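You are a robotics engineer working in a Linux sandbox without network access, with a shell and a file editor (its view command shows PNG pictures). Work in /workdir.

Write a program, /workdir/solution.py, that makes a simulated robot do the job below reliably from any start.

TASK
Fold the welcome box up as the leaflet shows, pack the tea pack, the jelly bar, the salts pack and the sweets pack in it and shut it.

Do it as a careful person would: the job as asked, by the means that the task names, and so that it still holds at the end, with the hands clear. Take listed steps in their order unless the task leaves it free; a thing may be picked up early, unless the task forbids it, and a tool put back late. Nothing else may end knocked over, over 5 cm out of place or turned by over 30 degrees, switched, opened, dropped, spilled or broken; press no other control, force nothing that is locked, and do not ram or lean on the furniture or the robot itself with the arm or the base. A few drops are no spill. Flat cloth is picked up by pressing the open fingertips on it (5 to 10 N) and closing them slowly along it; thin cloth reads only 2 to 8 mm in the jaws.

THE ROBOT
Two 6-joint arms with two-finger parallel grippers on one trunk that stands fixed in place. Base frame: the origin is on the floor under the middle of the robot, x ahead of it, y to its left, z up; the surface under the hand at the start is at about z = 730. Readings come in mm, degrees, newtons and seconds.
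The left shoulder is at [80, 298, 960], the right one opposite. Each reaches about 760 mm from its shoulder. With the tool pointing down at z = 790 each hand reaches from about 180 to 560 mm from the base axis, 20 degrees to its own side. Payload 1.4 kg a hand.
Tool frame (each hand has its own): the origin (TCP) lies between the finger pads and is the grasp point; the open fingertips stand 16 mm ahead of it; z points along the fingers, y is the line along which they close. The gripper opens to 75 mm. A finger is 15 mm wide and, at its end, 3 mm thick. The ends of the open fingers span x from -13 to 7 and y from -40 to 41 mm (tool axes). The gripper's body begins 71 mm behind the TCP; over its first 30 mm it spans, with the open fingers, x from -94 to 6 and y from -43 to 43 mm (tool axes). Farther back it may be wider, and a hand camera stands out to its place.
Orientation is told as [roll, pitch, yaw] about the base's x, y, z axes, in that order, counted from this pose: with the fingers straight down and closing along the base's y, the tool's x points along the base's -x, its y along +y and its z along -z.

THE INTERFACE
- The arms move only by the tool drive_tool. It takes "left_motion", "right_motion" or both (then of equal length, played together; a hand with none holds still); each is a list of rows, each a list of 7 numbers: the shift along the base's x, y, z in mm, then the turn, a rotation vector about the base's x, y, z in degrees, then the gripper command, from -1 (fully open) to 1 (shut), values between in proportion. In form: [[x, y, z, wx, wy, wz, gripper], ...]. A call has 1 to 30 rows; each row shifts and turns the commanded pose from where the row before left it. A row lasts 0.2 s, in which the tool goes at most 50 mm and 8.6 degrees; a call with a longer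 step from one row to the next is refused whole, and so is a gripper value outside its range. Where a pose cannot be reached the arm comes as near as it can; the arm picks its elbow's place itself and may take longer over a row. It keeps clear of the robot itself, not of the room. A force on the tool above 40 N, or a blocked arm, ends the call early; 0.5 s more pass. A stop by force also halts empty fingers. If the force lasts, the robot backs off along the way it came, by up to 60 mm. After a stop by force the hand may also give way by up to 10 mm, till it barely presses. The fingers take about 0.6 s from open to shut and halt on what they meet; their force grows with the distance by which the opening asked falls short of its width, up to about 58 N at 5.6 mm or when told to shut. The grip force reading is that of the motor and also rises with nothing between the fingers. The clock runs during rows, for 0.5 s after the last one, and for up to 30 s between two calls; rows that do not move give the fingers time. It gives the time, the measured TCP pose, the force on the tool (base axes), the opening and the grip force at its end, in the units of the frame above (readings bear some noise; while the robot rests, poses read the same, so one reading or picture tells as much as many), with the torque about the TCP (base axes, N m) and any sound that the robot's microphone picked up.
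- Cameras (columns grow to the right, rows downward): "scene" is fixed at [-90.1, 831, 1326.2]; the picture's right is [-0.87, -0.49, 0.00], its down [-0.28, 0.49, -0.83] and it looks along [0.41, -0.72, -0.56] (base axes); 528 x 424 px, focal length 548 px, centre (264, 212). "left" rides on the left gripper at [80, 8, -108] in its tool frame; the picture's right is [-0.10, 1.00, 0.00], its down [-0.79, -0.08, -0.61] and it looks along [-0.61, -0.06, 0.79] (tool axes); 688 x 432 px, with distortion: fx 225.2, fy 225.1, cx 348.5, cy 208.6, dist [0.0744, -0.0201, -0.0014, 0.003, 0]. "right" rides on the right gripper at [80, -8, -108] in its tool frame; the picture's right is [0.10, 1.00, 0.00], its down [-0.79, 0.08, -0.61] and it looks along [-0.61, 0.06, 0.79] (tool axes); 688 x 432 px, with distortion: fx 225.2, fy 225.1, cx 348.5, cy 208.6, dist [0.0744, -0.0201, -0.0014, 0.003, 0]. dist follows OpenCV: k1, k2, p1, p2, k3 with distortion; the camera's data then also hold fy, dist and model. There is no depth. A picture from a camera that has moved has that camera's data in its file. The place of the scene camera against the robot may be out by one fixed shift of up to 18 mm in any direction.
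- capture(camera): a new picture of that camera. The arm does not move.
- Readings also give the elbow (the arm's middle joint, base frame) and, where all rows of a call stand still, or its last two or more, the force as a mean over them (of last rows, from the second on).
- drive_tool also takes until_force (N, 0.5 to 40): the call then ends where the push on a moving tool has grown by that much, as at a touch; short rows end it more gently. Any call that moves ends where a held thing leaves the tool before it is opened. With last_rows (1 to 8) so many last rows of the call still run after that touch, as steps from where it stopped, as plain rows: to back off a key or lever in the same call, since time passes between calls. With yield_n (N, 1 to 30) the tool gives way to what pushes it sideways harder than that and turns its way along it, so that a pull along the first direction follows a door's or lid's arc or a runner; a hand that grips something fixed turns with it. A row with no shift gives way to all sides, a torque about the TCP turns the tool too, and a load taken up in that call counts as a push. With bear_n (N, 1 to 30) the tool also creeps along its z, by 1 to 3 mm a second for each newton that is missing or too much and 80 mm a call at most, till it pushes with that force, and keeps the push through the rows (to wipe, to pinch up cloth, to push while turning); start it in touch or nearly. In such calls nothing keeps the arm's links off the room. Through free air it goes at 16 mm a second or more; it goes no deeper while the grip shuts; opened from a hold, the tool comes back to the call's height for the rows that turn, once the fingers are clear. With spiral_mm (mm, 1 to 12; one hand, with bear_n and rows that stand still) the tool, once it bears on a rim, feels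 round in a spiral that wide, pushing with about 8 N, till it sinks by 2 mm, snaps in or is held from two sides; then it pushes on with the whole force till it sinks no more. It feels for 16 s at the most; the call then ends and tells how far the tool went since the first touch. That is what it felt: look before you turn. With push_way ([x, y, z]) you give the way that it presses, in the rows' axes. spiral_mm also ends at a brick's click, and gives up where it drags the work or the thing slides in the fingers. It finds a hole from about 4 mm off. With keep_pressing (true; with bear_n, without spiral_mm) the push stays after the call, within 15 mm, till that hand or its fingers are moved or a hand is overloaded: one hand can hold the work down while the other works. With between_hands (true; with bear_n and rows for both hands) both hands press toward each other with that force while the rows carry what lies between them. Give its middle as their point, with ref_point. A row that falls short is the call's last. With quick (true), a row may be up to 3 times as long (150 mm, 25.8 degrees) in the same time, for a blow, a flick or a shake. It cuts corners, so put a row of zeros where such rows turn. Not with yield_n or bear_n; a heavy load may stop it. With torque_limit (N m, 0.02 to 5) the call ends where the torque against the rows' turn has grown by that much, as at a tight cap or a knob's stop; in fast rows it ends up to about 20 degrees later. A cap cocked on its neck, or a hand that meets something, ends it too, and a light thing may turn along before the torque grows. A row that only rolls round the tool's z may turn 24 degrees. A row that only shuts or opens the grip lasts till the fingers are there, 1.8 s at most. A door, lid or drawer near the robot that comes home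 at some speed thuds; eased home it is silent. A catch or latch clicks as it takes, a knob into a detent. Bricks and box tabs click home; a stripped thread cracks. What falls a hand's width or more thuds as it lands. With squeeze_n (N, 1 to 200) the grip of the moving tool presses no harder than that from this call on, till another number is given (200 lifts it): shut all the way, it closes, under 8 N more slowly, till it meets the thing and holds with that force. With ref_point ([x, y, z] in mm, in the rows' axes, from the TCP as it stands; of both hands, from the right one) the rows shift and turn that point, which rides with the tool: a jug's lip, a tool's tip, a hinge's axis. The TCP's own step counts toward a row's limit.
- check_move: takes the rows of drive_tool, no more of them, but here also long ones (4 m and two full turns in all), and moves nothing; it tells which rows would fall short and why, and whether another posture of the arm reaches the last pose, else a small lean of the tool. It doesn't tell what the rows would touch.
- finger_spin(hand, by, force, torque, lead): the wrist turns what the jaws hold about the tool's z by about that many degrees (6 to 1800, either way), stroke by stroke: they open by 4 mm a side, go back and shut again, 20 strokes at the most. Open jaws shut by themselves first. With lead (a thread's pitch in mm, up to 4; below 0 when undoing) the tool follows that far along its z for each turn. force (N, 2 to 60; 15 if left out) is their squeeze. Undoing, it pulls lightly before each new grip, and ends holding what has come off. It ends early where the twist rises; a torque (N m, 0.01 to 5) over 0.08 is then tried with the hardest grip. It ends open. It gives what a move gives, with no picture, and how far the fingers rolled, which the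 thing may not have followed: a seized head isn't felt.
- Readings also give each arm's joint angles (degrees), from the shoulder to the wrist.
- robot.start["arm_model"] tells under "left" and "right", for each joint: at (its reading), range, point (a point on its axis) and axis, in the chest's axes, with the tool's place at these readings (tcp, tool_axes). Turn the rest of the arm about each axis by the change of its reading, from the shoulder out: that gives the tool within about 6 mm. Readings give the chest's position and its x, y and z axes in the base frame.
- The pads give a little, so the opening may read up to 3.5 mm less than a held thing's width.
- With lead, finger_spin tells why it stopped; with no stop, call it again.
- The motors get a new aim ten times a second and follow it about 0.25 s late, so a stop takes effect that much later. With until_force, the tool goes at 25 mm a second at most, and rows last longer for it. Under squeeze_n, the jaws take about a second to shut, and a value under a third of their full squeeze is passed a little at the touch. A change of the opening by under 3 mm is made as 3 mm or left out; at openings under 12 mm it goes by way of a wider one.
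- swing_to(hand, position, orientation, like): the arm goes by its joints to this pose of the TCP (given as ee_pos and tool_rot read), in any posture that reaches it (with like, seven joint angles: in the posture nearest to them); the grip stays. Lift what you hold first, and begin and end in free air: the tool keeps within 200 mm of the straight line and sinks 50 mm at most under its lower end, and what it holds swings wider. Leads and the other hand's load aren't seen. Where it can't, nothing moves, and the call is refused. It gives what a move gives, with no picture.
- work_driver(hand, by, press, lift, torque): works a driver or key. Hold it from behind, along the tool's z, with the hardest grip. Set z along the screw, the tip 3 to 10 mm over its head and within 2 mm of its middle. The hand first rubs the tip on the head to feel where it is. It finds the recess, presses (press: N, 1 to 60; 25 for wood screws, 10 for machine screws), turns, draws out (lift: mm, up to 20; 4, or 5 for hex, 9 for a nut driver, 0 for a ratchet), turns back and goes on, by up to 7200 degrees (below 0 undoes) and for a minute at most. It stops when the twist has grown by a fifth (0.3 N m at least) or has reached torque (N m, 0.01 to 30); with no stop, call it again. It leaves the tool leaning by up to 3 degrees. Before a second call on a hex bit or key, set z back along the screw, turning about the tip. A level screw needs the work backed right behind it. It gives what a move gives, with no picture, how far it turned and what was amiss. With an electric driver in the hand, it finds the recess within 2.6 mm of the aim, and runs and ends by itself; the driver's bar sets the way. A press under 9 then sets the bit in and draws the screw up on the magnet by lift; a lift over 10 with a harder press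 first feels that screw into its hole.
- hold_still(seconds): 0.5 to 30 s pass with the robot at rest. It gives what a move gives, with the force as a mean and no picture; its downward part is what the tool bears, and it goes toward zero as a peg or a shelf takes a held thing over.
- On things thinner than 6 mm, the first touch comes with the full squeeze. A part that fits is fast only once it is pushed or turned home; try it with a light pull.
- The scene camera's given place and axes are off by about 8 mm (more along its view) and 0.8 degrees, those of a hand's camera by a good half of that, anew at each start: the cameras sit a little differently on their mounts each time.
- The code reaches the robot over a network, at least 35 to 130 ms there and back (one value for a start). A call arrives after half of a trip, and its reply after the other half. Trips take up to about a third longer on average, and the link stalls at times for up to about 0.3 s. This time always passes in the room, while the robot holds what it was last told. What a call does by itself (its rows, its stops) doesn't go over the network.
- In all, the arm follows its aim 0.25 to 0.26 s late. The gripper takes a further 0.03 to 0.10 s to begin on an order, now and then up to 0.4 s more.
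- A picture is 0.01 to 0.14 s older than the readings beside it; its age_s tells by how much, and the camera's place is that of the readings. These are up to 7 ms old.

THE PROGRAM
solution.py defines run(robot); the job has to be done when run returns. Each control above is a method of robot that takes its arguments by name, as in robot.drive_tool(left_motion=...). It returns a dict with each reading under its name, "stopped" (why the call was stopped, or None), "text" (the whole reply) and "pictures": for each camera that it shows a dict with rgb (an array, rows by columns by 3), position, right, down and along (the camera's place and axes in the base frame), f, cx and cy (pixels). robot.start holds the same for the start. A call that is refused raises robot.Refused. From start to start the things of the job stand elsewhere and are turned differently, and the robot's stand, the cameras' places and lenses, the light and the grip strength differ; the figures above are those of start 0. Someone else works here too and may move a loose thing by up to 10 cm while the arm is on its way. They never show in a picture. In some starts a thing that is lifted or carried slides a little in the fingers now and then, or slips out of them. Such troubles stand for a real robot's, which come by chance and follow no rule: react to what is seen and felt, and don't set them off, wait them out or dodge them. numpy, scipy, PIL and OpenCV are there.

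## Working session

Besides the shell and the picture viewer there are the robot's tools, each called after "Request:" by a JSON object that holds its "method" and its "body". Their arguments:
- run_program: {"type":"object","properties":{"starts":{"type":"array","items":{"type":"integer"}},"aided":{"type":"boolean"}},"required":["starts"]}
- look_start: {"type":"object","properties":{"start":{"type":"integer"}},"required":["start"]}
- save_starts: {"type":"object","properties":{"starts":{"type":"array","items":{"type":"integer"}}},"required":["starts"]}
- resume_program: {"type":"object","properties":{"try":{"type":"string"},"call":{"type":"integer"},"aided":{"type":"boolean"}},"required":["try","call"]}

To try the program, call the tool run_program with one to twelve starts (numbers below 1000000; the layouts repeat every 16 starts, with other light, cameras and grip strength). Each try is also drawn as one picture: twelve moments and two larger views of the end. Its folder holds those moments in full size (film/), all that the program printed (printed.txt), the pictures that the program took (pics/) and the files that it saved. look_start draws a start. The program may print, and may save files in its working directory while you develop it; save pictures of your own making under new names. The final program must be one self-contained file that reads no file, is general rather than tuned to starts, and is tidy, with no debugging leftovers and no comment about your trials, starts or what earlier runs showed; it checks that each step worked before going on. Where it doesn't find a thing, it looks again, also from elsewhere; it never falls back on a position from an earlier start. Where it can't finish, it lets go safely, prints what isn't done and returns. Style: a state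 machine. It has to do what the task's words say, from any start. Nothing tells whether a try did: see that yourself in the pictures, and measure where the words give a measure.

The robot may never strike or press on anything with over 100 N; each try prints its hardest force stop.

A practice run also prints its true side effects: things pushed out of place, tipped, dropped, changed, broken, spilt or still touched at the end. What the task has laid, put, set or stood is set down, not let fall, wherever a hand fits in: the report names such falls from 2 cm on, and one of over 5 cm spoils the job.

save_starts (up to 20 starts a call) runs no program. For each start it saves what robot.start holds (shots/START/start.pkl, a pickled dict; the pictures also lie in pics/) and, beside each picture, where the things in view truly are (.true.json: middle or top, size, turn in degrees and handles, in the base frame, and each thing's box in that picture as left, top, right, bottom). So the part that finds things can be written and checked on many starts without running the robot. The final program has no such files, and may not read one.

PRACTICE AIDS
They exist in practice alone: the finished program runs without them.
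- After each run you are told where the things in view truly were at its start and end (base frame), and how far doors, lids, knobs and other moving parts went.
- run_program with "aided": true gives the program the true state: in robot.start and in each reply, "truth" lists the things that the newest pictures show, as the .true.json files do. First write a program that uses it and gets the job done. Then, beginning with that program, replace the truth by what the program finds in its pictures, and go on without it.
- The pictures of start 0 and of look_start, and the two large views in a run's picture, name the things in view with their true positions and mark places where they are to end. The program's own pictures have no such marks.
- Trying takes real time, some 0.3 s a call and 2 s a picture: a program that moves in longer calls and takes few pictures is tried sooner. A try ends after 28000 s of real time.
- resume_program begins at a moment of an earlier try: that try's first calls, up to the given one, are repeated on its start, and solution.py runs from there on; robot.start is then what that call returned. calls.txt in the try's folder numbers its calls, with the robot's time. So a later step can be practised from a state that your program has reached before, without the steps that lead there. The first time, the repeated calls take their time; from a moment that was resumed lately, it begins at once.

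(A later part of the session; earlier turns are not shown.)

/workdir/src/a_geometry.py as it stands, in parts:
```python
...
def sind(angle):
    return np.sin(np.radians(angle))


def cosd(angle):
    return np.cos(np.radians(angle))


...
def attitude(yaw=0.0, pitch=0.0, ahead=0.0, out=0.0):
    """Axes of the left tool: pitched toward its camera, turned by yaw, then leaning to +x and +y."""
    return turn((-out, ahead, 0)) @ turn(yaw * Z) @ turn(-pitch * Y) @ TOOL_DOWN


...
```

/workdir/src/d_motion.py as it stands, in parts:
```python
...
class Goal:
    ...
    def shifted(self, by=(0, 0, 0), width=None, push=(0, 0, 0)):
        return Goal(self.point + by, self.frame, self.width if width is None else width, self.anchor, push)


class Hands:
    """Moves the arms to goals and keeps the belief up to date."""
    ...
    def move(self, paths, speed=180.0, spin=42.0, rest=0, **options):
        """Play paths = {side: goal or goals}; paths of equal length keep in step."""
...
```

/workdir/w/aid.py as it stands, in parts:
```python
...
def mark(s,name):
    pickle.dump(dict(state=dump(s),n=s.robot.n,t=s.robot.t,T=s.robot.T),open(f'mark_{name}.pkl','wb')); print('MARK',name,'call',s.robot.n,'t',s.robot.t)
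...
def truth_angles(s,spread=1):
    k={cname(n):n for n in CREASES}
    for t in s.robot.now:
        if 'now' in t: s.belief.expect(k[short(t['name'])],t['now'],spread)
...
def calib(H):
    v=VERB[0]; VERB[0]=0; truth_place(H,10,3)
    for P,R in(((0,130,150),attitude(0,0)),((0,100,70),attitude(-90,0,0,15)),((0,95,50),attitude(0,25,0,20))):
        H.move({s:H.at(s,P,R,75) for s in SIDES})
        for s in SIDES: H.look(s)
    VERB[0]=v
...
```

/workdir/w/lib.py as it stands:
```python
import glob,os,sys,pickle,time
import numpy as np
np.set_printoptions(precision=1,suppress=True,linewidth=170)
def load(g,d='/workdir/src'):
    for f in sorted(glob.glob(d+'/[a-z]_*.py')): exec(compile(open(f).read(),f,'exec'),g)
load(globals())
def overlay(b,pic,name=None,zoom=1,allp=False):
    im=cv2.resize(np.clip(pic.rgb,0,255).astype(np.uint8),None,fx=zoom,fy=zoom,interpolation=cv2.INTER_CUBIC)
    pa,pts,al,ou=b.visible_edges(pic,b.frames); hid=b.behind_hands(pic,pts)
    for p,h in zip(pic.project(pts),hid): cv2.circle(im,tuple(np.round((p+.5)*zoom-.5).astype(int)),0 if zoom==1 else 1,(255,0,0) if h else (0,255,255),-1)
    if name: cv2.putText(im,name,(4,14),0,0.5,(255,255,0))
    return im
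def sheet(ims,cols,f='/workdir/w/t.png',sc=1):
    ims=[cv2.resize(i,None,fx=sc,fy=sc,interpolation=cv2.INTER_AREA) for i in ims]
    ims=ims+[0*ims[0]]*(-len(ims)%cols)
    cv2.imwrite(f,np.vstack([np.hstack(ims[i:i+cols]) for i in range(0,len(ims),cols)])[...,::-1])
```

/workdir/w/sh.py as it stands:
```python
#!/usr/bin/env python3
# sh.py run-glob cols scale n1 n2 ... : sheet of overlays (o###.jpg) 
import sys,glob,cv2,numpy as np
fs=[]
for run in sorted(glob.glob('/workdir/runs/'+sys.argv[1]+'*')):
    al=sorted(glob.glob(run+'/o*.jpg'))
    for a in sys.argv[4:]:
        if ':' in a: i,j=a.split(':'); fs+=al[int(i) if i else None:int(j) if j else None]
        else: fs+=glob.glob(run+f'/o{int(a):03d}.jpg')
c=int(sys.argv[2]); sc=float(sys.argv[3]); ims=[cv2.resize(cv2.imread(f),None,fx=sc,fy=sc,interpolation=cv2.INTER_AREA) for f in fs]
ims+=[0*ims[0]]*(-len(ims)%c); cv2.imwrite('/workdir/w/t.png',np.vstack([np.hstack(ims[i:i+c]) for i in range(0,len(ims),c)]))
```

View /workdir/start0/pics/000_scene.png

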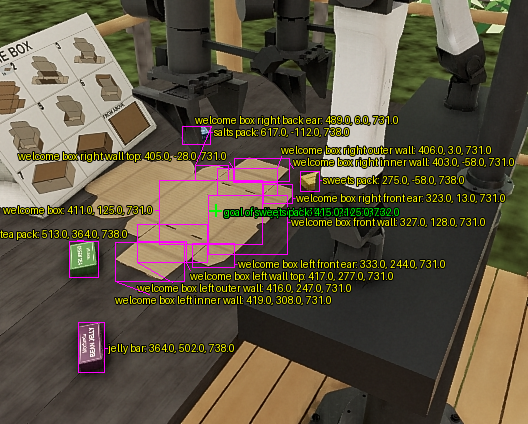

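View /workdir/w/leaf.png

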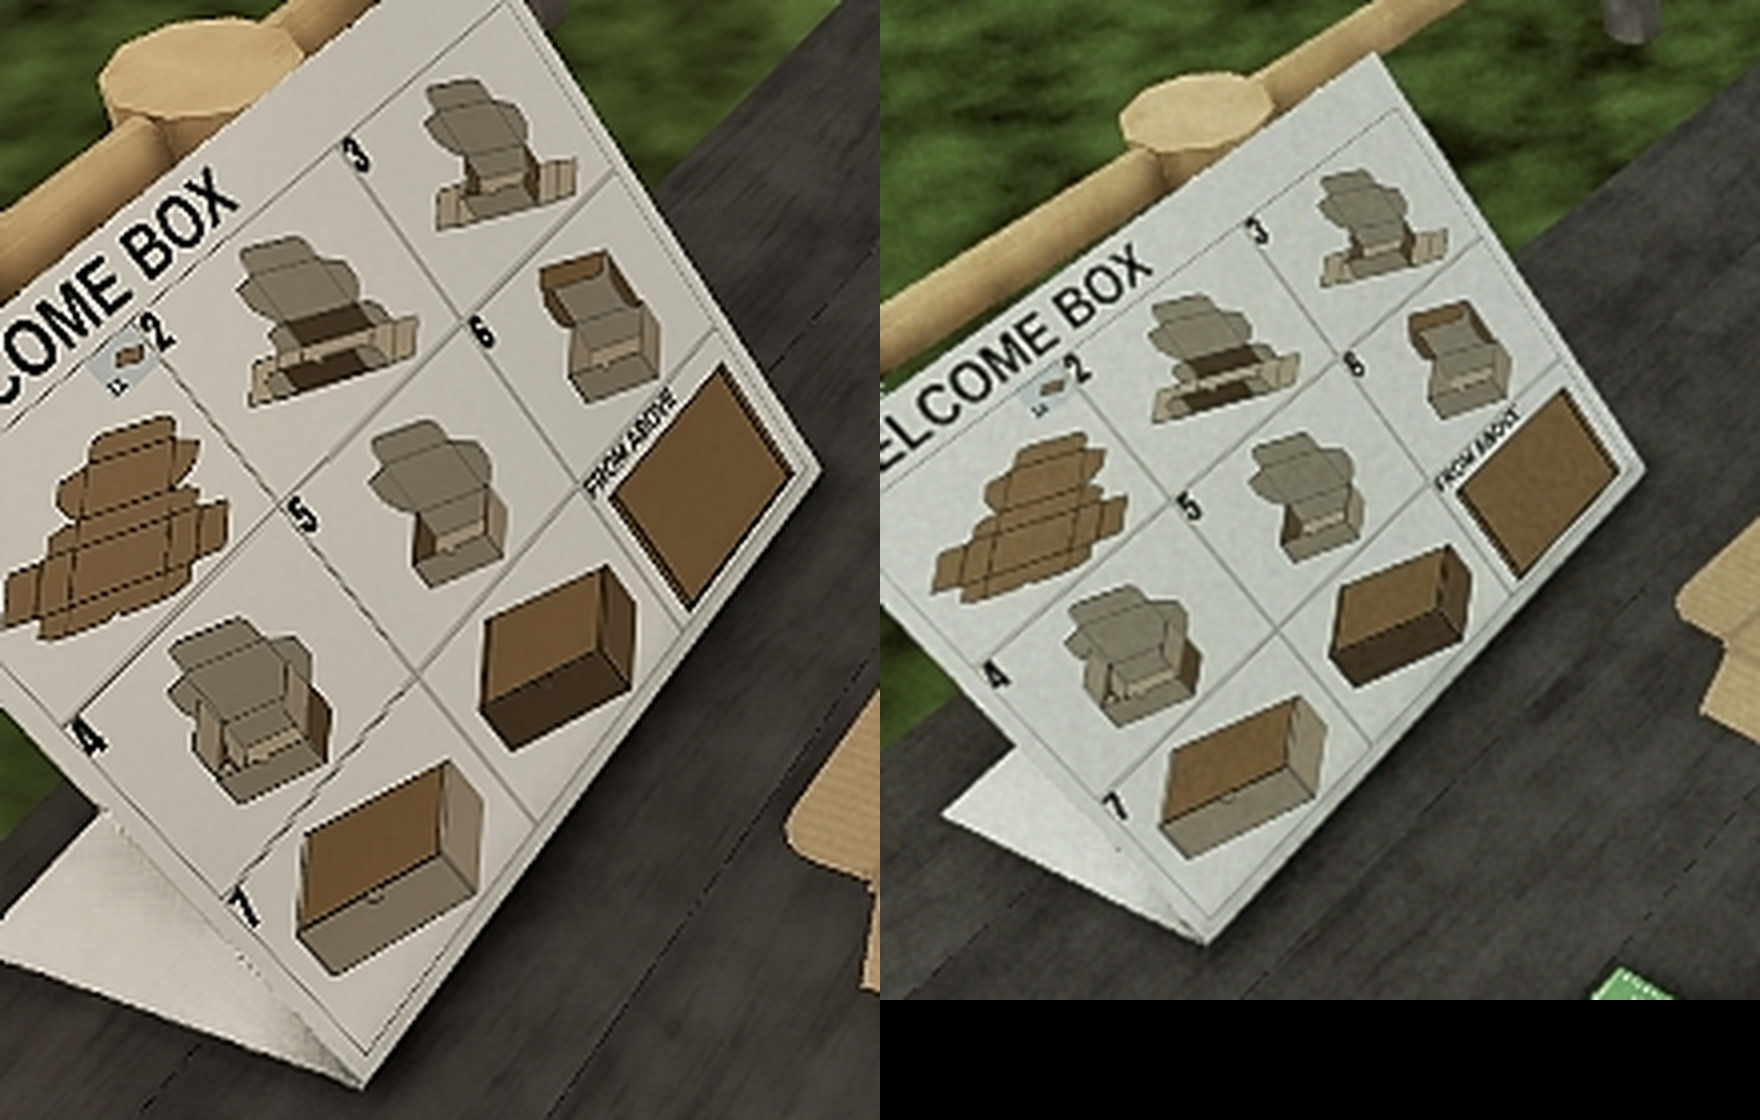

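```bash
cd /workdir; cat runs/015_start29/out.txt; cat runs/014_start13/out.txt | head -60; python3 w/sh.py 015_start29 3 0.7 6:
```

```text
10 t11 r (180 142 27) e(-1.5 1.0 2.3) F(1.9 0.7 0.5) w75 B[361, -5, 731]-1  
11 t13 l (19.9 10.8 3.1) e(-0.1 0.8 3.1) F(-0.4 0.2 2.0) w0 B[361, -6, 731]-1  
12 t15 l (9.5 14.7 -6.8) e(-10.5 4.7 -8.4) F(-1.7 -0.2 24) w0 B[361, -5, 731]-1  
13  look r 106/116 d (-1.5 1.2 -1.1) P (362 -3.2 731 0.1)  | B[361, -5, 731]-1 
14 t17 r (181 143 0.8) e(-0.5 -0.3 0.8) F(-0.3 0.6 2.6) w75 B[361, -5, 731]-1  
15 t18 r (181 128 1.4) e(-1.4 3.4 1.4) F(-3.9 -4.5 2.1) w75 B[361, -5, 731]-1  
16 t19 r (181 127 5.5) e(-1.4 3.1 -2.5) F(1.0 -3.8 0.4) w75 B[361, -5, 731]-1 RLW=4 
17 t20 r (180 127 12.8) e(-1.7 0.9 -3.2) F(-2.4 -3.0 -0.1) w75 B[361, -5, 731]-1 RLW=10 BW=1 
18 t21 r (180 127 16.1) e(-1.8 -1.2 -5.9) F(0.0 -2.2 0.3) w75 B[361, -5, 731]-1 RLW=10 BW=2 
19 t22 r (182 107 25) e(0.4 15.5 -2.8) F(0.3 0.5 0.8) w75 B[361, -5, 731]-1  
20  look r 115/130 d (0.4 -2.2 -1.8) P (362 -3.5 731 0.1)  | B[361, -5, 731]-1 
21 t23 r (181 151 29) e(-0.7 -1.1 -1.3) F(1.2 0.6 -0.1) w75 B[361, -5, 731]-1  
22  look r 101/115 d (-0.8 0.8 0.2) P (362 -3.6 731 0.1)  | B[361, -5, 731]-1 
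MARK wing call 22 t 23.2
23 t25 r (174 145 3.6) e(-1.5 -0.3 1.6) F(-1.0 0.0 0.8) w0 B[361, -5, 731]-1  
24  look r 124/131 d (-0.4 -5.1 1.0) P (362 -5.3 731 0.2)  | B[361, -5, 731]-1 
25 t27 r (176 99 4.3) e(1.1 0.6 3.3) F(1.4 -0.2 0.0) w0 B[361, -5, 731]-1  
26 t28 r (174 95 22) e(0.6 -0.5 1.5) F(-0.4 -0.1 -1.1) w0 B[361, -5, 731]-1  
27 t30 r (169 84 43) e(0.7 0.9 2.2) F(1.2 0.5 -0.6) w0 B[361, -5, 731]-1  
28  look r 118/121 d (0.3 -2.4 -0.4) P (362 -5.6 731 0.2)  | B[361, -5, 731]-1 
29 t31 r (153 84 70) e(-0.8 1.2 1.9) F(0.8 0.0 -0.6) w0 B[361, -5, 731]-1  
30 t32 r (130 85 92) e(-2.4 -0.0 0.9) F(0.2 0.8 -1.0) w0 B[361, -5, 731]-1  
31  look r 150/154 d (0.4 0.4 0.0) P (362 -5.7 731 0.2)  | B[361, -5, 731]-1 
32 t33 r (102 85 106) e(-4.1 0.4 -2.2) F(1.1 1.3 -0.9) w0 B[361, -5, 731]-1  
33 t34 r (70 83 115) e(-6.2 1.7 -2.6) F(1.5 0.1 -0.8) w0 B[361, -5, 731]-1  
34 t35 r (40 85 115) e(-5.4 0.2 -3.4) F(0.4 0.5 0.1) w0 B[361, -5, 731]-1  
35 t36 r (19.6 86 111) e(-5.6 -0.5 -4.1) F(1.2 -0.1 -1.2) w0 B[361, -5, 731]-1  
36  look r 129/169 d (1.2 -0.2 0.3) P (362 -6.0 731 0.2)  | B[361, -5, 731]-1 
37 t38 r (73 171 128) e(-1.5 -0.8 -2.4) F(-0.3 0.2 0.5) w0 B[361, -5, 731]-1  
38  look r 167/192 d (-0.5 -0.1 2.3) P (362 -7.0 731 0.2)  | B[361, -5, 731]-1 
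39  look l 157/212 d (10.4 1.1 8.6) P (361 -5.2 731 0.3)  | B[361, -5, 731]-1 
MARK back call 39 t 38.1
10 t11 l (-0.4 10.7 3.1) e(-0.4 0.7 2.1) F(0.7 -0.4 0.5) w0 | r (-1.5 219 16.5) e(-1.5 0.8 1.5) F(1.0 0.4 -0.4) w75 B[361, -5, 731]-1  
11 t13 l (-6.8 13.3 -1.6) e(-6.8 3.4 -3.2) F(-0.5 1.0 18.9) w0 B[361, -5, 731]-1  
12  look r 111/169 d (1.9 0.7 -0.2) P (361 -4.6 732 0.0)  | B[361, -5, 731]-1 
lam0 F5 z-0.8 Fz2.4 e(-0.6 3.4 -0.2) F(-1.0 -5.0 2.5) | (206 4.4) (-4.7 -0.7) [1.8, 0.3, 0.1] | (204 13.2) (-5.1 -0.1) [2.2, 4.3, 4.2] | (202 21) (-4.5 0.2) [0.0, 10.6, 10.8] B[361, -5, 731]-1 RI
lam5 F5 z-0.7 Fz2.3 e(0.8 3.9 -0.5) F(-0.7 -4.3 1.4) | (205 4.7) (-4.2 -0.6) [2.1, 0.5, 0.3] | (204 13.1) (-3.8 0.3) [2.7, 4.1, 3.9] | (201 20) (-3.9 0.8) [0.7, 10.0, 10.0] B[361, -5, 731]-1 RI
lam12 F5 z-0.9 Fz1.5 e(1.1 3.5 -0.1) F(-0.2 -3.9 0.4) | (205 5.9) (-4.3 -0.4) [2.3, 1.0, 0.8] | (205 13.6) (-4.8 0.0) [2.5, 5.1, 4.9] | (202 21) (-4.9 0.1) [1.6, 9.9, 9.7] B[361, -5, 731]-1 RI
lam-5 F5 z-1.4 Fz2.6 e(1.2 1.8 -1.1) F(-0.6 -5.7 2.6) | (207 6.5) (-4.3 0.0) [0.0, 3.7, 3.8] | (205 14.0) (-3.9 -0.1) [0.7, 6.9, 6.9] | (204 20) (-4.6 -0.2) [0.0, 11.0, 10.9] B[361, -5, 731]-1 RI
lam0 F8 z0.2 Fz2.0 e(1.7 5.5 -0.2) F(-1.6 -7.1 0.7) | (203 4.0) (-6.0 -0.7) [2.0, 0.4, 0.3] | (202 12.4) (-6.7 0.3) [-0.0, 6.3, 6.5] | (200 20) (-6.3 1.6) [-0.0, 10.4, 10.7] B[361, -5, 731]-1 RI
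lam5 F8 z-0.5 Fz5.4 e(1.3 4.9 -0.5) F(-0.9 -6.5 2.3) | (204 2.5) (-4.7 -0.8) [1.3, 0.3, 0.4] | (203 11.3) (-7.7 1.6) [-0.0, 6.3, 6.4] | (201 19.1) (-7.1 0.6) [-0.0, 10.1, 10.5] B[361, -5, 731]-1 RI
lam12 F8 z-0.6 Fz3.6 e(0.8 4.7 -0.5) F(0.0 -7.7 2.5) | (204 3.4) (-7.4 -0.8) [1.8, 0.2, 0.3] | (203 11.7) (-7.2 0.8) [-0.0, 6.0, 6.1] | (200 20) (-5.3 1.3) [-0.0, 10.9, 11.3] B[361, -5, 731]-1 RI
lam20 F8 z-0.5 Fz1.7 e(1.4 3.5 0.3) F(-0.5 -8.1 0.8) | (205 5.3) (-6.9 -0.9) [1.5, 1.1, 1.0] | (176 18.6) (-0.3 -0.5) [0.0, 0.9, 0.9] | (172 26) (0.7 0.3) [0.0, 0.9, 0.9] B[361, -5, 731]-1 RW
lam5 F3 z-1.0 Fz1.6 e(2.2 3.1 -0.3) F(-0.4 -2.5 3.3) | (206 5.5) (-1.5 -0.4) [2.7, 1.2, 1.0] | (205 13.2) (-1.9 -0.1) [4.2, 3.4, 3.2] | (203 20) (-3.3 0.4) [4.9, 6.4, 6.1] B[361, -5, 731]-1 RI
lam35 F5 z-0.6 Fz1.4 e(1.0 2.0 -0.1) F(0.1 -5.0 2.5) | (192 10.4) (-0.1 -0.9) [0.0, -0.0, 0.1] | (192 16.8) (0.7 -0.2) [0.0, -0.0, 0.1] | (189 25) (-0.6 -0.2) [0.0, -0.0, 0.1] B[361, -5, 731]-1 
lam60 F5 z-0.5 Fz2.5 e(-2.6 1.6 -0.1) F(0.3 -5.6 3.1) | (197 11.8) (-0.1 0.1) [0.0, 0.0, 0.1] | (195 18.6) (0.1 -1.2) [0.0, 0.0, 0.1] | (194 25) (-0.2 0.5) [0.0, 0.0, 0.1] B[361, -4, 731]-1 
```

View /workdir/w/t.png

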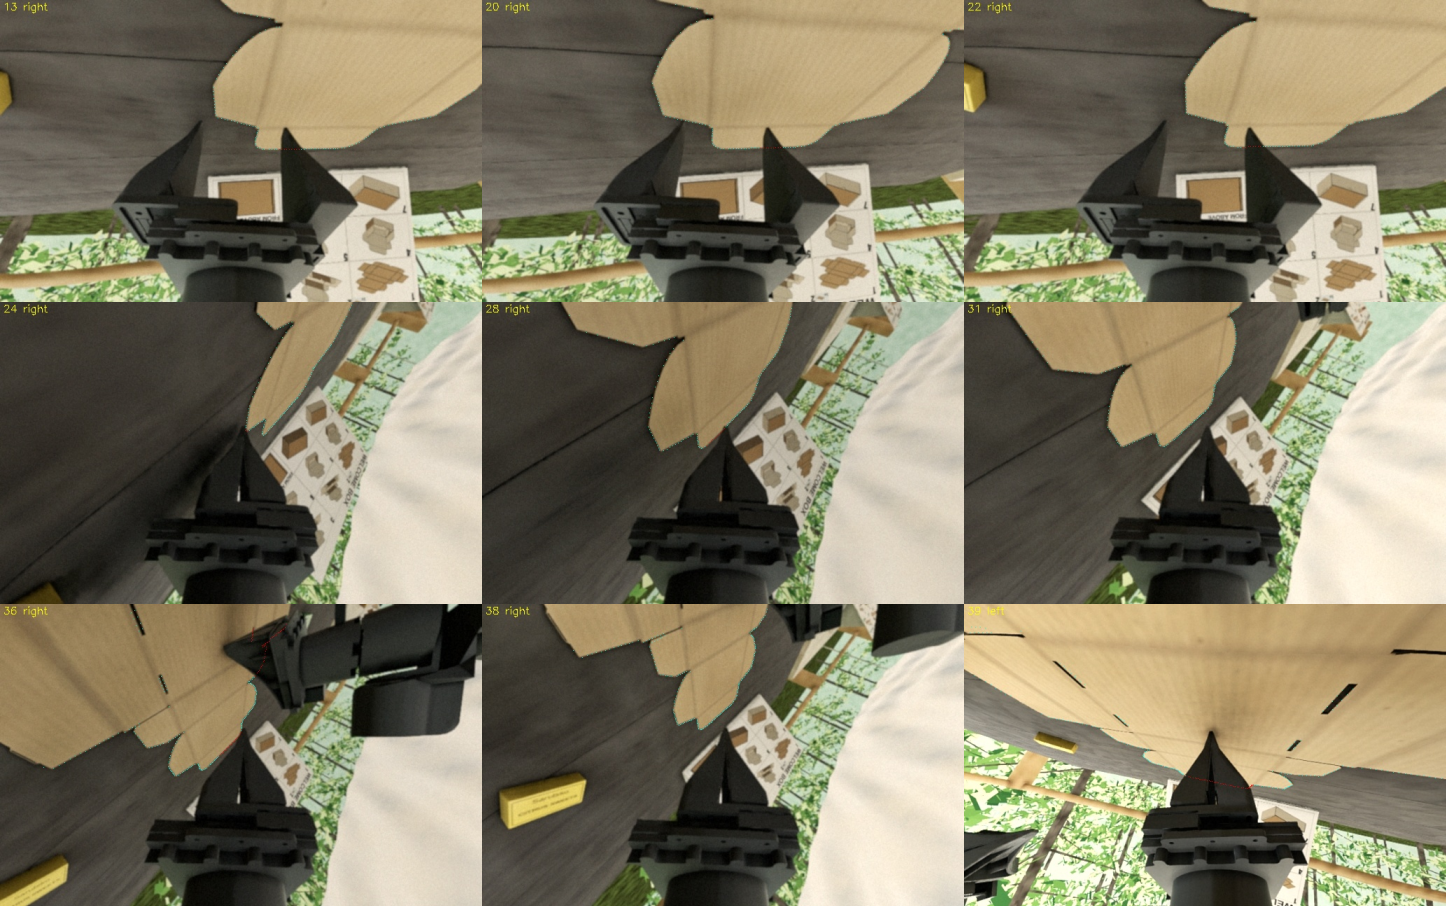

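```bash
cd /workdir; ls runs/015_start29 runs/015_start29/film; cat w/summ.py; python3 w/summ.py 2>&1 | head -40
```

```text
runs/015_start29:
calls.txt
film
film.png
mark_back.pkl
mark_wing.pkl
o002.jpg
o003.jpg
o005.jpg
o006.jpg
o008.jpg
o009.jpg
o013.jpg
o020.jpg
o022.jpg
o024.jpg
o028.jpg
o031.jpg
o036.jpg
o038.jpg
o039.jpg
out.txt
p002.pkl
p003.pkl
p005.pkl
p006.pkl
p008.pkl
p009.pkl
p013.pkl
p020.pkl
p022.pkl
p024.pkl
p028.pkl
p031.pkl
p036.pkl
p038.pkl
p039.pkl
pics
printed.txt
solution.py

runs/015_start29/film:
00_0s.png
01_5s.png
02_5s.png
03_11s.png
04_17s.png
05_22s.png
06_22s.png
07_27s.png
08_33s.png
09_38s.png
10_38s.png
11_38s.png
import json,pickle,glob
for s in range(16):
    T={}
    for c in ['scene','left','right']:
        for t in json.load(open(f'shots/{s}/pics/000_{c}.true.json'))['things']: T[t['name']]=t
    d=pickle.load(open(f'shots/{s}/start.pkl','rb'))
    print('==',s, d['left_ee_pos'],d['right_ee_pos'],d['chest position'],d['pictures']['scene']['position'],d['pictures']['scene']['rgb'].shape,d['pictures']['left']['rgb'].shape)
    for n,t in T.items():
        if 'size' in t: print('  ',n,t.get('centre',t.get('top')),t['size'],t['yaw'])
    print('   ',[n.replace('welcome box ','') for n in T if 'size' not in T[n]])
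== 0 [281.0, 278.3, 985.6] [272.0, -11.7, 940.6] [0.0, -0.1, 959.9] [ -90.1  831.  1326.2] (424, 528, 3) (432, 688, 3)
   welcome box [411.0, 125.0, 731.0] [186.0, 112.0, 2.0] -92.0
   tea pack [513.0, 364.0, 738.0] [68.0, 42.0, 17.0] 137.0
   welcome box inside [415.0, 125.0, 732.0] [147.0, 86.0] -92.0
   jelly bar [364.0, 502.0, 738.0] [72.0, 30.0, 17.0] -44.0
   salts pack [617.0, -112.0, 738.0] [62.0, 40.0, 17.0] -129.0
   sweets pack [275.0, -58.0, 738.0] [56.0, 36.0, 17.0] 57.0
    ['right front ear', 'right wall top', 'right outer wall', 'right inner wall', 'front wall', 'left front ear', 'left wall top', 'left outer wall', 'left inner wall', 'right back ear']
== 1 [285.2, 170.4, 981.3] [262.9, -73.9, 979.9] [0.2, -0.2, 959.9] [ 350.3 -548.9 1459.2] (424, 528, 3) (432, 688, 3)
   welcome box [313.0, 71.0, 731.0] [186.0, 112.0, 2.0] -112.0
   tea pack [283.0, 348.0, 738.0] [68.0, 42.0, 17.0] 120.0
   welcome box inside [317.0, 70.0, 732.0] [147.0, 86.0] -112.0
   jelly bar [399.0, 442.0, 738.0] [72.0, 30.0, 17.0] -157.0
   salts pack [315.0, -234.0, 738.0] [62.0, 40.0, 17.0] -178.0
   sweets pack [516.0, -223.0, 738.0] [56.0, 36.0, 17.0] 165.0
    ['right wall top', 'right inner wall', 'right outer wall', 'left front ear', 'right back ear', 'left outer wall', 'front wall', 'right front ear', 'left wall top', 'left inner wall']
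== 2 [308.0, 245.5, 1016.6] [388.3, -421.3, 941.3] [-0.1, 0.1, 959.9] [ 136.3 -435.3 1655.4] (424, 528, 3) (432, 688, 3)
   welcome box [398.0, 131.0, 731.0] [186.0, 112.0, 2.0] -99.0
   tea pack [239.0, 445.0, 738.0] [68.0, 42.0, 17.0] 133.0
   welcome box inside [402.0, 131.0, 732.0] [147.0, 86.0] -99.0
   jelly bar [400.0, 489.0, 738.0] [72.0, 30.0, 17.0] 78.0
   salts pack [558.0, -172.0, 738.0] [62.0, 40.0, 17.0] 18.0
   sweets pack [467.0, -122.0, 738.0] [56.0, 36.0, 17.0] -171.0
    ['left front ear', 'front wall', 'left outer wall', 'left wall top', 'left inner wall', 'left back ear', 'back wall', 'right front ear', 'right outer wall', 'right wall top']
== 3 [327.0, 302.8, 1010.4] [270.8, -30.4, 983.0] [-0.0, 0.0, 960.1] [  -14.  -1295.4  1730.9] (424, 528, 3) (432, 688, 3)
   welcome box [357.0, 155.0, 731.0] [186.0, 112.0, 2.0] -121.0
   tea pack [338.0, 512.0, 738.0] [68.0, 42.0, 17.0] 96.0
   welcome box inside [360.0, 153.0, 732.0] [147.0, 86.0] -121.0
   jelly bar [486.0, 358.0, 740.0] [72.0, 30.0, 17.0] -106.0
   salts pack [529.0, -125.0, 738.0] [62.0, 40.0, 17.0] -167.0
   sweets pack [302.0, -233.0, 738.0] [56.0, 36.0, 17.0] 163.0
    ['right inner wall', 'right wall top', 'right outer wall', 'right back ear', 'left front ear', 'right front ear', 'left outer wall', 'left wall top', 'front wall', 'left inner wall']
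== 4 [318.8, 99.1, 940.5] [303.2, -137.8, 996.4] [-0.3, 0.0, 959.9] [  93.7  571.6 1526.2] (424, 528, 3) (432, 688, 3)
   welcome box [350.0, -69.0, 731.0] [186.0, 112.0, 2.0] -94.0
   tea pack [452.0, 247.0, 738.0] [68.0, 42.0, 17.0] 178.0
   welcome box inside [354.0, -69.0, 732.0] [147.0, 86.0] -94.0
   jelly bar [391.0, 353.0, 738.0] [72.0, 30.0, 17.0] 121.0
   salts pack [450.0, -242.0, 740.0] [62.0, 40.0, 17.0] 82.0
   sweets pack [369.0, -354.0, 738.0] [56.0, 36.0, 17.0] -112.0
    ['left wall top', 'left inner wall', 'left outer wall', 'left front ear', 'left back ear', 'front wall', 'right front ear', 'right outer wall', 'right wall top', 'right inner wall']
```

```bash
cd /workdir; cat > solution.py <<'EOF'
import sys; sys.path.insert(0,'/workdir/w')
from aid import *
def hold(H,o,p,R,F=22):
    H.move({o:[H.at(o,(*p,15),R,0),H.at(o,(*p,0),R,0)]}); H.move({o:H.at(o,(*p,1.6),R,0,push=(0,0,-F))},speed=100)
def unhold(H,o,z=40):
    g=H.goal[o]; H.move({o:[g.shifted(),g.shifted((0,0,z))]},speed=100)
def look(H,s): truth_angles(H); H.look(s)
@main
def run(robot,st):
    H=Hands(robot); k=(st-13)//16
    calib(H); s=RIGHT; o=-s; C=(6,8)[k]; lam=(8,8)[k]
    R=attitude(0,20,0,lam); A=lambda p,f=(0,0,0): H.at(s,p,R,75,1,push=f)
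    H.move({s:A((182,143,25)),o:H.at(o,(165,45,40),attitude(0,30,0,15),0)}); H.look(s); hold(H,o,(165,45),attitude(0,30,0,15),20)
    H.move({s:[A((182,143,0)),A((182,143,0),(0,0,-2))]},speed=50)
    H.move({s:[A((182,131,0),(0,0,-2)),A((182,131,0),(0,-C,-2))]},speed=60)
    for a in(10,20,30,40):
        H.move({s:A((182,85+46*cosd(a),48*sind(a)),(0,-C*cosd(a)-1.3*sind(a),-C*sind(a)+1.3*cosd(a)))},speed=60)
    H.move({s:A((182,140,35))},speed=80); unhold(H,o); look(H,s)
    RH=attitude(-90,25,-8,10)
    R=attitude(0,20,0,55); A=lambda p,f=(0,0,0): H.at(s,p,R,0,push=f)
    H.move({s:[A((175,150,30)),A((175,145,3))],o:[H.at(o,(60,45,60),attitude(-45,25,0,10),0),H.at(o,(-35,40,30),RH,0)]}); H.look(s); hold(H,o,(-35,40),RH,18)
    H.move({s:[A((175,145,1)),A((175,112,1))]},speed=60)
    H.move({s:[A((174,108,20)),A((170,85,35))]},speed=60)
    for a in(35,60,85,95,100):
        R=attitude(0,20*max(0,1-a/85),0,55)
        H.move({s:A((56+119*cosd(a),72,119*sind(a)),(-sind(a),0,cosd(a)))},speed=80)
    look(H,s)
    H.move({s:[A((75,72,119)),A((75,170,130))]}); look(H,s)
    unhold(H,o); look(H,o)
    H.move({s:H.at(s,(0,170,150),attitude(-45,20,0,20),0)});look(H,s)
    mark(H,'back')
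    RH=attitude(-90,25,-5,15); R=attitude(-90,25,-lam,0); s,o=LEFT,RIGHT
    A=lambda p,f=(0,0,0): H.at(s,p,R,75,-1,push=f)
    H.move({o:H.at(o,(-15,55,40),RH,0),s:A((-123,55,30))}); look(H,s); hold(H,o,(-15,55),RH,24)
    H.move({s:[A((-123,55,0)),A((-123,55,0),(0,0,-2))]},speed=50)
    H.move({s:[A((-111,55,0),(0,0,-2)),A((-111,55,0),(C,0,-2))]},speed=60)
    for a in(10,20,30,45):
        H.move({s:A((-56-55*cosd(a),55,57*sind(a)),(C*cosd(a)+1.9*sind(a),0,-C*sind(a)+1.9*cosd(a)))},speed=60)
    H.move({s:A((-120,55,42))},speed=80); look(H,s)
    R=attitude(-90,25,-20,0)
    H.move({s:A((-112,55,12))},speed=80)
    for a in(25,45,65,85,95,100):
        H.move({s:A((-56-42*cosd(a),55,42*sind(a)),(2.6*sind(a),0,2.6*cosd(a)))},speed=60)
    H.move({s:A((-75,55,42))},speed=80);  H.move({s:A((-75,55,80))},speed=80); look(H,s); unhold(H,o,80); look(H,o)
    mark(H,'front')
EOF
```

```text
(no output)
```

Request:
{"method": "run_program", "body": {"starts": [13,29], "aided": true}}

```text
start 13: the program ran to its end; ended at 75 s after 64 calls; force stops 1, the hardest at 40 N; side effects: none; picture: runs/016_start13/film.png
truly, at the start (base frame, mm): welcome box middle [361.0, -5.0, 731.0], turned -91.0 degrees; tea pack middle [442.0, 287.0, 738.0], turned -10.0 degrees; welcome box inside top [365.0, -6.0, 732.0], turned -91.0 degrees; jelly bar middle [342.0, 247.0, 738.0], turned -78.0 degrees; salts pack middle [350.0, -344.0, 738.0], turned 119.0 degrees; sweets pack middle [513.0, -325.0, 738.0], turned 50.0 degrees; welcome box right wall top middle [358.0, -158.0, 731.0], turned to 0.0 degrees (shut 90.0, open 0.0); welcome box right outer wall middle [359.0, -127.0, 731.0], turned to -0.0 degrees (shut 90.0, open 0.0); welcome box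 right inner wall middle [358.0, -189.0, 731.0], turned to 0.0 degrees (shut 90.0, open 0.0); welcome box right back ear middle [442.0, -122.0, 731.0], turned to 0.0 degrees (shut 90.0, open 0.0); welcome box right front ear middle [276.0, -120.0, 731.0], turned to -0.0 degrees (shut 90.0, open 0.0); welcome box left front ear middle [280.0, 111.0, 731.0], turned to -0.0 degrees (shut 90.0, open 0.0); welcome box left outer wall middle [363.0, 116.0, 731.0], turned to -0.0 degrees (shut 90.0, open 0.0); welcome box left wall top middle [363.0, 147.0, 731.0], turned to 0.0 degrees (shut 90.0, open 0.0); welcome box left inner wall middle [364.0, 178.0, 731.0], turned to 0.0 degrees (shut 90.0, open 0.0); welcome box back wall middle [445.0, -7.0, 731.0], turned to -0.0 degrees (shut 90.0, open 0.0)
truly, at the end (base frame, mm): welcome box middle [368.0, -7.0, 731.0], turned -89.0 degrees; tea pack middle [442.0, 287.0, 738.0], turned -10.0 degrees; welcome box inside top [372.0, -7.0, 732.0], turned -89.0 degrees; jelly bar middle [342.0, 249.0, 738.0], turned -79.0 degrees; sweets pack middle [513.0, -325.0, 738.0], turned 50.0 degrees; welcome box right outer wall middle [369.0, -129.0, 731.0], turned to 0.0 degrees (shut 90.0, open 0.0); welcome box right front ear middle [286.0, -123.0, 731.0], turned to 0.0 degrees (shut 90.0, open 0.0); welcome box front wall middle [284.0, -8.0, 731.0], turned to 0.4 degrees (shut 90.0, open 0.0); welcome box left front ear middle [284.0, 108.0, 731.0], turned to 0.0 degrees (shut 90.0, open 0.0); welcome box right wall top middle [369.0, -160.0, 731.0], turned to -0.0 degrees (shut 90.0, open 0.0); welcome box left outer wall middle [366.0, 115.0, 731.0], turned to -0.0 degrees (shut 90.0, open 0.0); welcome box left wall top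 middle [366.0, 146.0, 731.0], turned to 0.0 degrees (shut 90.0, open 0.0); welcome box right inner wall middle [370.0, -190.0, 731.0], turned to -0.0 degrees (shut 90.0, open 0.0); welcome box right back ear middle [452.0, -122.0, 731.0], turned to 0.0 degrees (shut 90.0, open 0.0); welcome box back wall middle [452.0, -6.0, 731.0], turned to -0.0 degrees (shut 90.0, open 0.0); welcome box left inner wall middle [366.0, 176.0, 731.0], turned to 0.0 degrees (shut 90.0, open 0.0)
truly, parts that move: welcome box right wall top turns from 90 (shut) to 0 (open) degrees: 0 at the start, 0 to 0 on the way, -0 at the end; welcome box right outer wall turns from 90 (shut) to 0 (open) degrees: -0 at the start, -0 to -0 on the way, 0 at the end; welcome box right inner wall turns from 90 (shut) to 0 (open) degrees: 0 at the start, 0 to 0 on the way, -0 at the end; welcome box right back ear turns from 90 (shut) to 0 (open) degrees: 0 at the start, 0 to 0 on the way, 0 at the end; welcome box right front ear turns from 90 (shut) to 0 (open) degrees: -0 at the start, -0 to 0.1 on the way, 0 at the end; welcome box left front ear turns from 90 (shut) to 0 (open) degrees: -0 at the start, -0 to -0 on the way, 0 at the end; welcome box left outer wall turns from 90 (shut) to 0 (open) degrees: -0 at the start, -0 to 0.1 on the way, -0 at the end; welcome box left wall top turns from 90 (shut) to 0 (open) degrees: 0 at the start, 0 to 0 on the way, 0 at the end

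start 29: the program ran to its end; ended at 74 s after 64 calls; force stops 0; side effects: none; picture: runs/016_start29/film.png
truly, at the start (base frame, mm): welcome box middle [361.0, -5.0, 731.0], turned -91.0 degrees; tea pack middle [442.0, 287.0, 738.0], turned -10.0 degrees; welcome box inside top [365.0, -6.0, 732.0], turned -91.0 degrees; jelly bar middle [342.0, 247.0, 738.0], turned -78.0 degrees; salts pack middle [350.0, -344.0, 738.0], turned 119.0 degrees; sweets pack middle [513.0, -325.0, 738.0], turned 50.0 degrees; welcome box left inner wall middle [364.0, 178.0, 731.0], turned to 0.0 degrees (shut 90.0, open 0.0); welcome box left wall top middle [363.0, 147.0, 731.0], turned to 0.0 degrees (shut 90.0, open 0.0); welcome box left outer wall middle [363.0, 116.0, 731.0], turned to -0.0 degrees (shut 90.0, open 0.0); welcome box left front ear middle [280.0, 111.0, 731.0], turned to -0.0 degrees (shut 90.0, open 0.0); welcome box left back ear middle [446.0, 109.0, 731.0], turned to 0.0 degrees (shut 90.0, open 0.0); welcome box left lid wing middle [532.0, 98.0, 731.0], turned to 0.0 degrees (shut 90.0, open 0.0); welcome box front wall middle [277.0, -4.0, 731.0], turned to 0.0 degrees (shut 90.0, open 0.0); welcome box back wall middle [445.0, -7.0, 731.0], turned to -0.0 degrees (shut 90.0, open 0.0); welcome box right front ear middle [276.0, -120.0, 731.0], turned to -0.0 degrees (shut 90.0, open 0.0); welcome box right wall top middle [358.0, -158.0, 731.0], turned to 0.0 degrees (shut 90.0, open 0.0)
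truly, at the end (base frame, mm): welcome box middle [370.0, -1.0, 731.0], turned -91.0 degrees; tea pack middle [442.0, 287.0, 738.0], turned -10.0 degrees; welcome box inside top [374.0, -1.0, 732.0], turned -91.0 degrees; jelly bar middle [342.0, 255.0, 738.0], turned -83.0 degrees; salts pack middle [350.0, -344.0, 738.0], turned 119.0 degrees; sweets pack middle [513.0, -325.0, 738.0], turned 50.0 degrees; welcome box right outer wall middle [369.0, -123.0, 731.0], turned to 0.2 degrees (shut 90.0, open 0.0); welcome box left front ear middle [289.0, 116.0, 731.0], turned to 0.4 degrees (shut 90.0, open 0.0); welcome box front wall middle [286.0, 0.0, 731.0], turned to 0.0 degrees (shut 90.0, open 0.0); welcome box right front ear middle [286.0, -115.0, 731.0], turned to 0.6 degrees (shut 90.0, open 0.0); welcome box left outer wall middle [372.0, 121.0, 731.0], turned to 0.2 degrees (shut 90.0, open 0.0); welcome box right wall top middle [369.0, -153.0, 731.0], turned to 0.0 degrees (shut 90.0, open 0.0); welcome box left wall top middle [372.0, 152.0, 731.0], turned to 0.1 degrees (shut 90.0, open 0.0); welcome box right back ear middle [452.0, -117.0, 731.0], turned to 0.2 degrees (shut 90.0, open 0.0); welcome box right inner wall middle [369.0, -184.0, 731.0], turned to 0.0 degrees (shut 90.0, open 0.0); welcome box back wall middle [455.0, -2.0, 731.0], turned to 0.1 degrees (shut 90.0, open 0.0)
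truly, parts that move: welcome box left inner wall turns from 90 (shut) to 0 (open) degrees: 0 at the start, 0 to 0.1 on the way, 0.1 at the end; welcome box left wall top turns from 90 (shut) to 0 (open) degrees: 0 at the start, 0 to 0.1 on the way, 0.1 at the end; welcome box left outer wall turns from 90 (shut) to 0 (open) degrees: -0 at the start, -0 to 0.4 on the way, 0.2 at the end; welcome box left front ear turns from 90 (shut) to 0 (open) degrees: -0 at the start, -0 to 0.4 on the way, 0.4 at the end; welcome box left back ear turns from 90 (shut) to 0 (open) degrees: 0 at the start, 0 to 0.1 on the way, 0.1 at the end; welcome box left lid wing turns from 90 (shut) to 0 (open) degrees: 0 at the start, 0 to 0.2 on the way, 0.2 at the end; welcome box front wall turns from 90 (shut) to 0 (open) degrees: 0 at the start, 0 to 0.3 on the way, 0 at the end; welcome box back wall turns from 90 (shut) to 0 (open) degrees: -0 at the start, -0 to 0.1 on the way, 0.1 at the end
```

```bash
cd /workdir; cut -c1-170 runs/016_start13/out.txt | sed -n '1,14p;34,50p'; echo; cut -c1-170 runs/016_start29/out.txt | sed -n '1,12p;38,48p'
```

```text
10 t11 r (179 142 26) e(-3.0 0.8 1.4) F(-1.1 -0.1 0.1) w75 | l (165 45 41) e(-0.5 -0.5 1.2) F(-0.8 0.3 0.3) w0 B[361, -5, 731]-1  
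11  look r 116/120 d (-1.6 3.5 -1.0) P (361 -3.1 731 0.1)  | B[361, -5, 731]-1 
12 t12 l (166 44 4.7) e(1.3 -0.8 4.7) F(0.2 -0.7 0.2) w0 B[361, -5, 731]-1  
13 t15 l (168 40 4.0) e(2.9 -5.3 2.4) F(-0.5 0.9 0.5) w0 B[361, -6, 731]-1   !! stopped in row 8 (left hand): the arm was blocked (hand on something o
14 t17 r (180 143 1.1) e(-2.1 0.2 1.1) F(-0.2 0.2 3.0) w75 B[361, -6, 731]-1  
15 t18 r (183 123 2.5) e(1.4 8.5 2.5) F(0.2 -4.6 0.6) w75 B[363, -3, 731]0  
16 t20 r (185 121 6.3) e(3.5 9.4 -2.0) F(-1.8 -4.9 -0.5) w75 B[364, -3, 731]0 RLW=5 
17 t20 r (186 118 13.0) e(4.3 9.8 -3.4) F(1.6 -3.8 0.5) w75 B[364, -2, 731]1 RLW=12 
18 t21 r (178 89 18.3) e(-4.3 36 -5.7) F(-0.6 0.2 0.6) w75 B[364, -2, 731]1  
19 t22 r (176 86 23) e(-6.5 34 -7.9) F(-2.5 -1.9 -0.2) w75 B[364, -2, 731]0  
20 t24 r (182 139 31) e(-0.4 0.7 -4.2) F(0.8 0.1 -0.3) w75 B[364, -2, 731]0  
21 t25 l (154 53 28) e(-10.5 8.2 -13.8) F(-0.2 -0.2 -0.5) w0 B[363, -2, 731]1  
22  look r 93/113 d (-3.4 -7.4 -4.9) P (362 -2.9 731 0.3)  | B[363, -2, 731]1 
23 t28 r (175 148 3.6) e(-0.1 -3.0 0.6) F(-1.0 -0.3 0.2) w0 | l (-46 49 17.6) e(-10.6 8.9 -12.4) F(0.3 -1.1 -0.6) w0 B[363, -2, 731]1  
42  look l 156/223 d (-1.1 0.7 -0.7) P (358 -3.6 731 1.6)  | B[368, -7, 731]1 
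43 t52 r (-13.0 54 1.7) e(2.0 1.5 1.7) F(-0.4 0.1 0.4) w0 B[368, -7, 731]1  
44 t53 r (-17.6 60 -3.7) e(-2.5 -4.7 -5.3) F(0.9 -1.2 23) w0 B[368, -7, 731]1  
45 t55 l (-131 63 0.4) e(-8.4 7.7 0.4) F(-1.9 5.5 20) w75 B[368, -7, 731]1  
46 t57 l (-126 66 0.1) e(-15.1 10.5 0.1) F(-9.1 5.0 19.3) w75 B[368, -7, 731]1  
47 t58 l (-80 47 12.4) e(30 -7.4 2.5) F(-1.1 -0.7 0.9) w75 B[368, -7, 731]1  
48 t59 l (-72 49 19.7) e(36 -5.2 0.2) F(-0.4 -0.4 -0.5) w75 B[368, -7, 731]1  
49 t60 l (-72 53 26) e(32 -1.1 -2.8) F(-0.1 -0.7 -0.4) w75 B[368, -7, 731]1  
50 t61 l (-69 59 32) e(25 4.6 -7.9) F(0.1 0.6 -0.1) w75 B[368, -7, 731]1  
51 t62 l (-128 63 28) e(-8.4 7.8 -13.8) F(0.8 -0.4 0.8) w75 B[368, -7, 731]1  
52  look l 158/227 d (-0.9 -0.1 -0.2) P (358 -3.7 731 1.6)  | B[368, -7, 731]1 
53 t64 l (-121 63 3.0) e(-8.9 8.2 -9.0) F(-1.1 1.4 1.0) w75 B[368, -6, 731]1   !! stopped in row 2 (left hand): the force on the tool passed its limit a
54 t66 l (-82 46 24) e(12.5 -8.5 6.3) F(0.5 -0.1 1.4) w75 B[368, -6, 731]1  
55 t66 l (-71 48 37) e(14.9 -7.1 7.0) F(-0.2 0.2 -0.4) w75 B[368, -6, 731]1  
56 t68 l (-57 48 45) e(17.2 -6.3 6.5) F(0.3 -0.2 -0.1) w75 B[368, -6, 731]1  
57 t69 l (-41 50 51) e(18.5 -4.9 9.1) F(-0.8 1.2 0.3) w75 B[368, -6, 731]1  
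58 t70 l (-35 51 49) e(17.3 -3.3 6.8) F(0.2 0.9 -0.2) w75 B[368, -6, 731]1  

10 t11 r (181 144 26) e(-0.7 -0.9 1.4) F(-2.2 -0.2 0.0) w75 | l (163 45 41) e(-1.9 0.5 0.9) F(-2.0 -0.1 0.0) w0 B[361, -5, 731]-1  
11  look r 111/118 d (-2.4 1.6 -0.7) P (361 -3.8 731 -0.0)  | B[361, -5, 731]-1 
12 t12 l (165 46 1.8) e(-0.3 1.0 1.8) F(-1.0 0.7 1.0) w0 B[361, -5, 731]-1  
13 t15 l (167 39 3.4) e(1.9 -5.5 1.8) F(0.0 -0.1 0.0) w0 B[361, -6, 731]-1   !! stopped in row 8 (left hand): the arm was blocked (hand on something o
14 t17 r (181 143 1.4) e(-1.2 0.2 1.4) F(-0.8 0.8 2.9) w75 B[361, -6, 731]-1  
15 t18 r (185 117 2.8) e(3.3 14.3 2.8) F(-0.7 -5.3 1.4) w75 B[364, 0, 731]0  
16 t20 r (187 113 7.3) e(4.7 17.7 -1.0) F(0.4 -3.9 -0.4) w75 B[365, 2, 731]1 RLW=5 
17 t20 r (187 110 13.2) e(4.8 18.0 -3.2) F(1.2 -3.6 -0.2) w75 B[365, 4, 731]1 RLW=13 
18 t21 r (175 77 18.9) e(-6.6 48 -5.1) F(-0.6 1.4 0.0) w75 B[364, 5, 731]1  
19 t22 r (170 74 21) e(-11.9 46 -9.8) F(-0.5 0.2 -0.6) w75 B[364, 5, 731]1  
20 t24 r (182 140 31) e(0.0 -0.3 -3.6) F(1.6 0.5 0.0) w75 B[364, 5, 731]1  
21 t25 l (155 53 28) e(-10.0 7.5 -13.6) F(0.1 -0.6 -1.1) w0 B[364, 5, 731]1  
46 t56 l (-124 66 -0.5) e(-12.7 10.4 -0.5) F(-11.3 2.3 13.2) w75 B[368, 1, 731]1  
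47 t57 l (-59 43 17.6) e(52 -11.1 7.7) F(0.6 0.4 -0.7) w75 B[371, -1, 731]-1 RFE=1 
48 t58 l (-57 46 25) e(51 -8.4 6.0) F(-0.8 -0.6 -0.3) w75 B[371, -1, 731]-1 RFE=1 
49 t59 l (-58 49 31) e(46 -4.7 2.1) F(0.5 0.1 -1.0) w75 B[371, -1, 731]-1 RFE=1 
50 t60 l (-59 59 35) e(36 5.1 -5.7) F(-1.2 0.9 0.5) w75 B[371, -1, 731]-1 RFE=1 
51 t61 l (-126 62 32) e(-5.8 7.3 -10.2) F(-0.4 0.8 -0.2) w75 B[371, -1, 731]-1 RFE=1 
52  look l 131/235 d (-2.5 3.0 0.1) P (363 -4.3 731 1.1)  | B[371, -1, 731]-1 RFE=1
53 t63 l (-118 62 3.8) e(-5.9 6.9 -8.2) F(-0.9 0.8 4.9) w75 B[371, -1, 731]-1 RFE=1 
54 t64 l (-88 53 15.9) e(5.8 -1.7 -1.9) F(-1.0 0.4 0.2) w75 B[371, -1, 731]-1 RFE=1 
55 t65 l (-76 54 29) e(10.1 -1.3 -1.1) F(-0.3 0.2 0.0) w75 B[371, -1, 731]-1 RFE=1 
56 t66 l (-61 54 37) e(12.4 -0.8 -1.5) F(0.5 0.1 -0.4) w75 B[371, -1, 731]-1 RFE=1 
```

```bash
cd /workdir; sed -n '12,15p' runs/016_start13/calls.txt | cut -c1-700; grep -h -i "block" runs/0*/calls.txt runs/0*/out.txt runs/0*/printed.txt | cut -c1-400 | head -5
```

```text
12 12.5 s drive_tool
13 15.2 s drive_tool
14 16.9 s drive_tool
15 18.5 s drive_tool
13 t15 l (168 40 4.0) e(2.9 -5.3 2.4) F(-0.5 0.9 0.5) w0 B[361, -6, 731]-1   !! stopped in row 8 (left hand): the arm was blocked (hand on something o
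13 t15 l (167 39 3.4) e(1.9 -5.5 1.8) F(0.0 -0.1 0.0) w0 B[361, -6, 731]-1   !! stopped in row 8 (left hand): the arm was blocked (hand on something o
```

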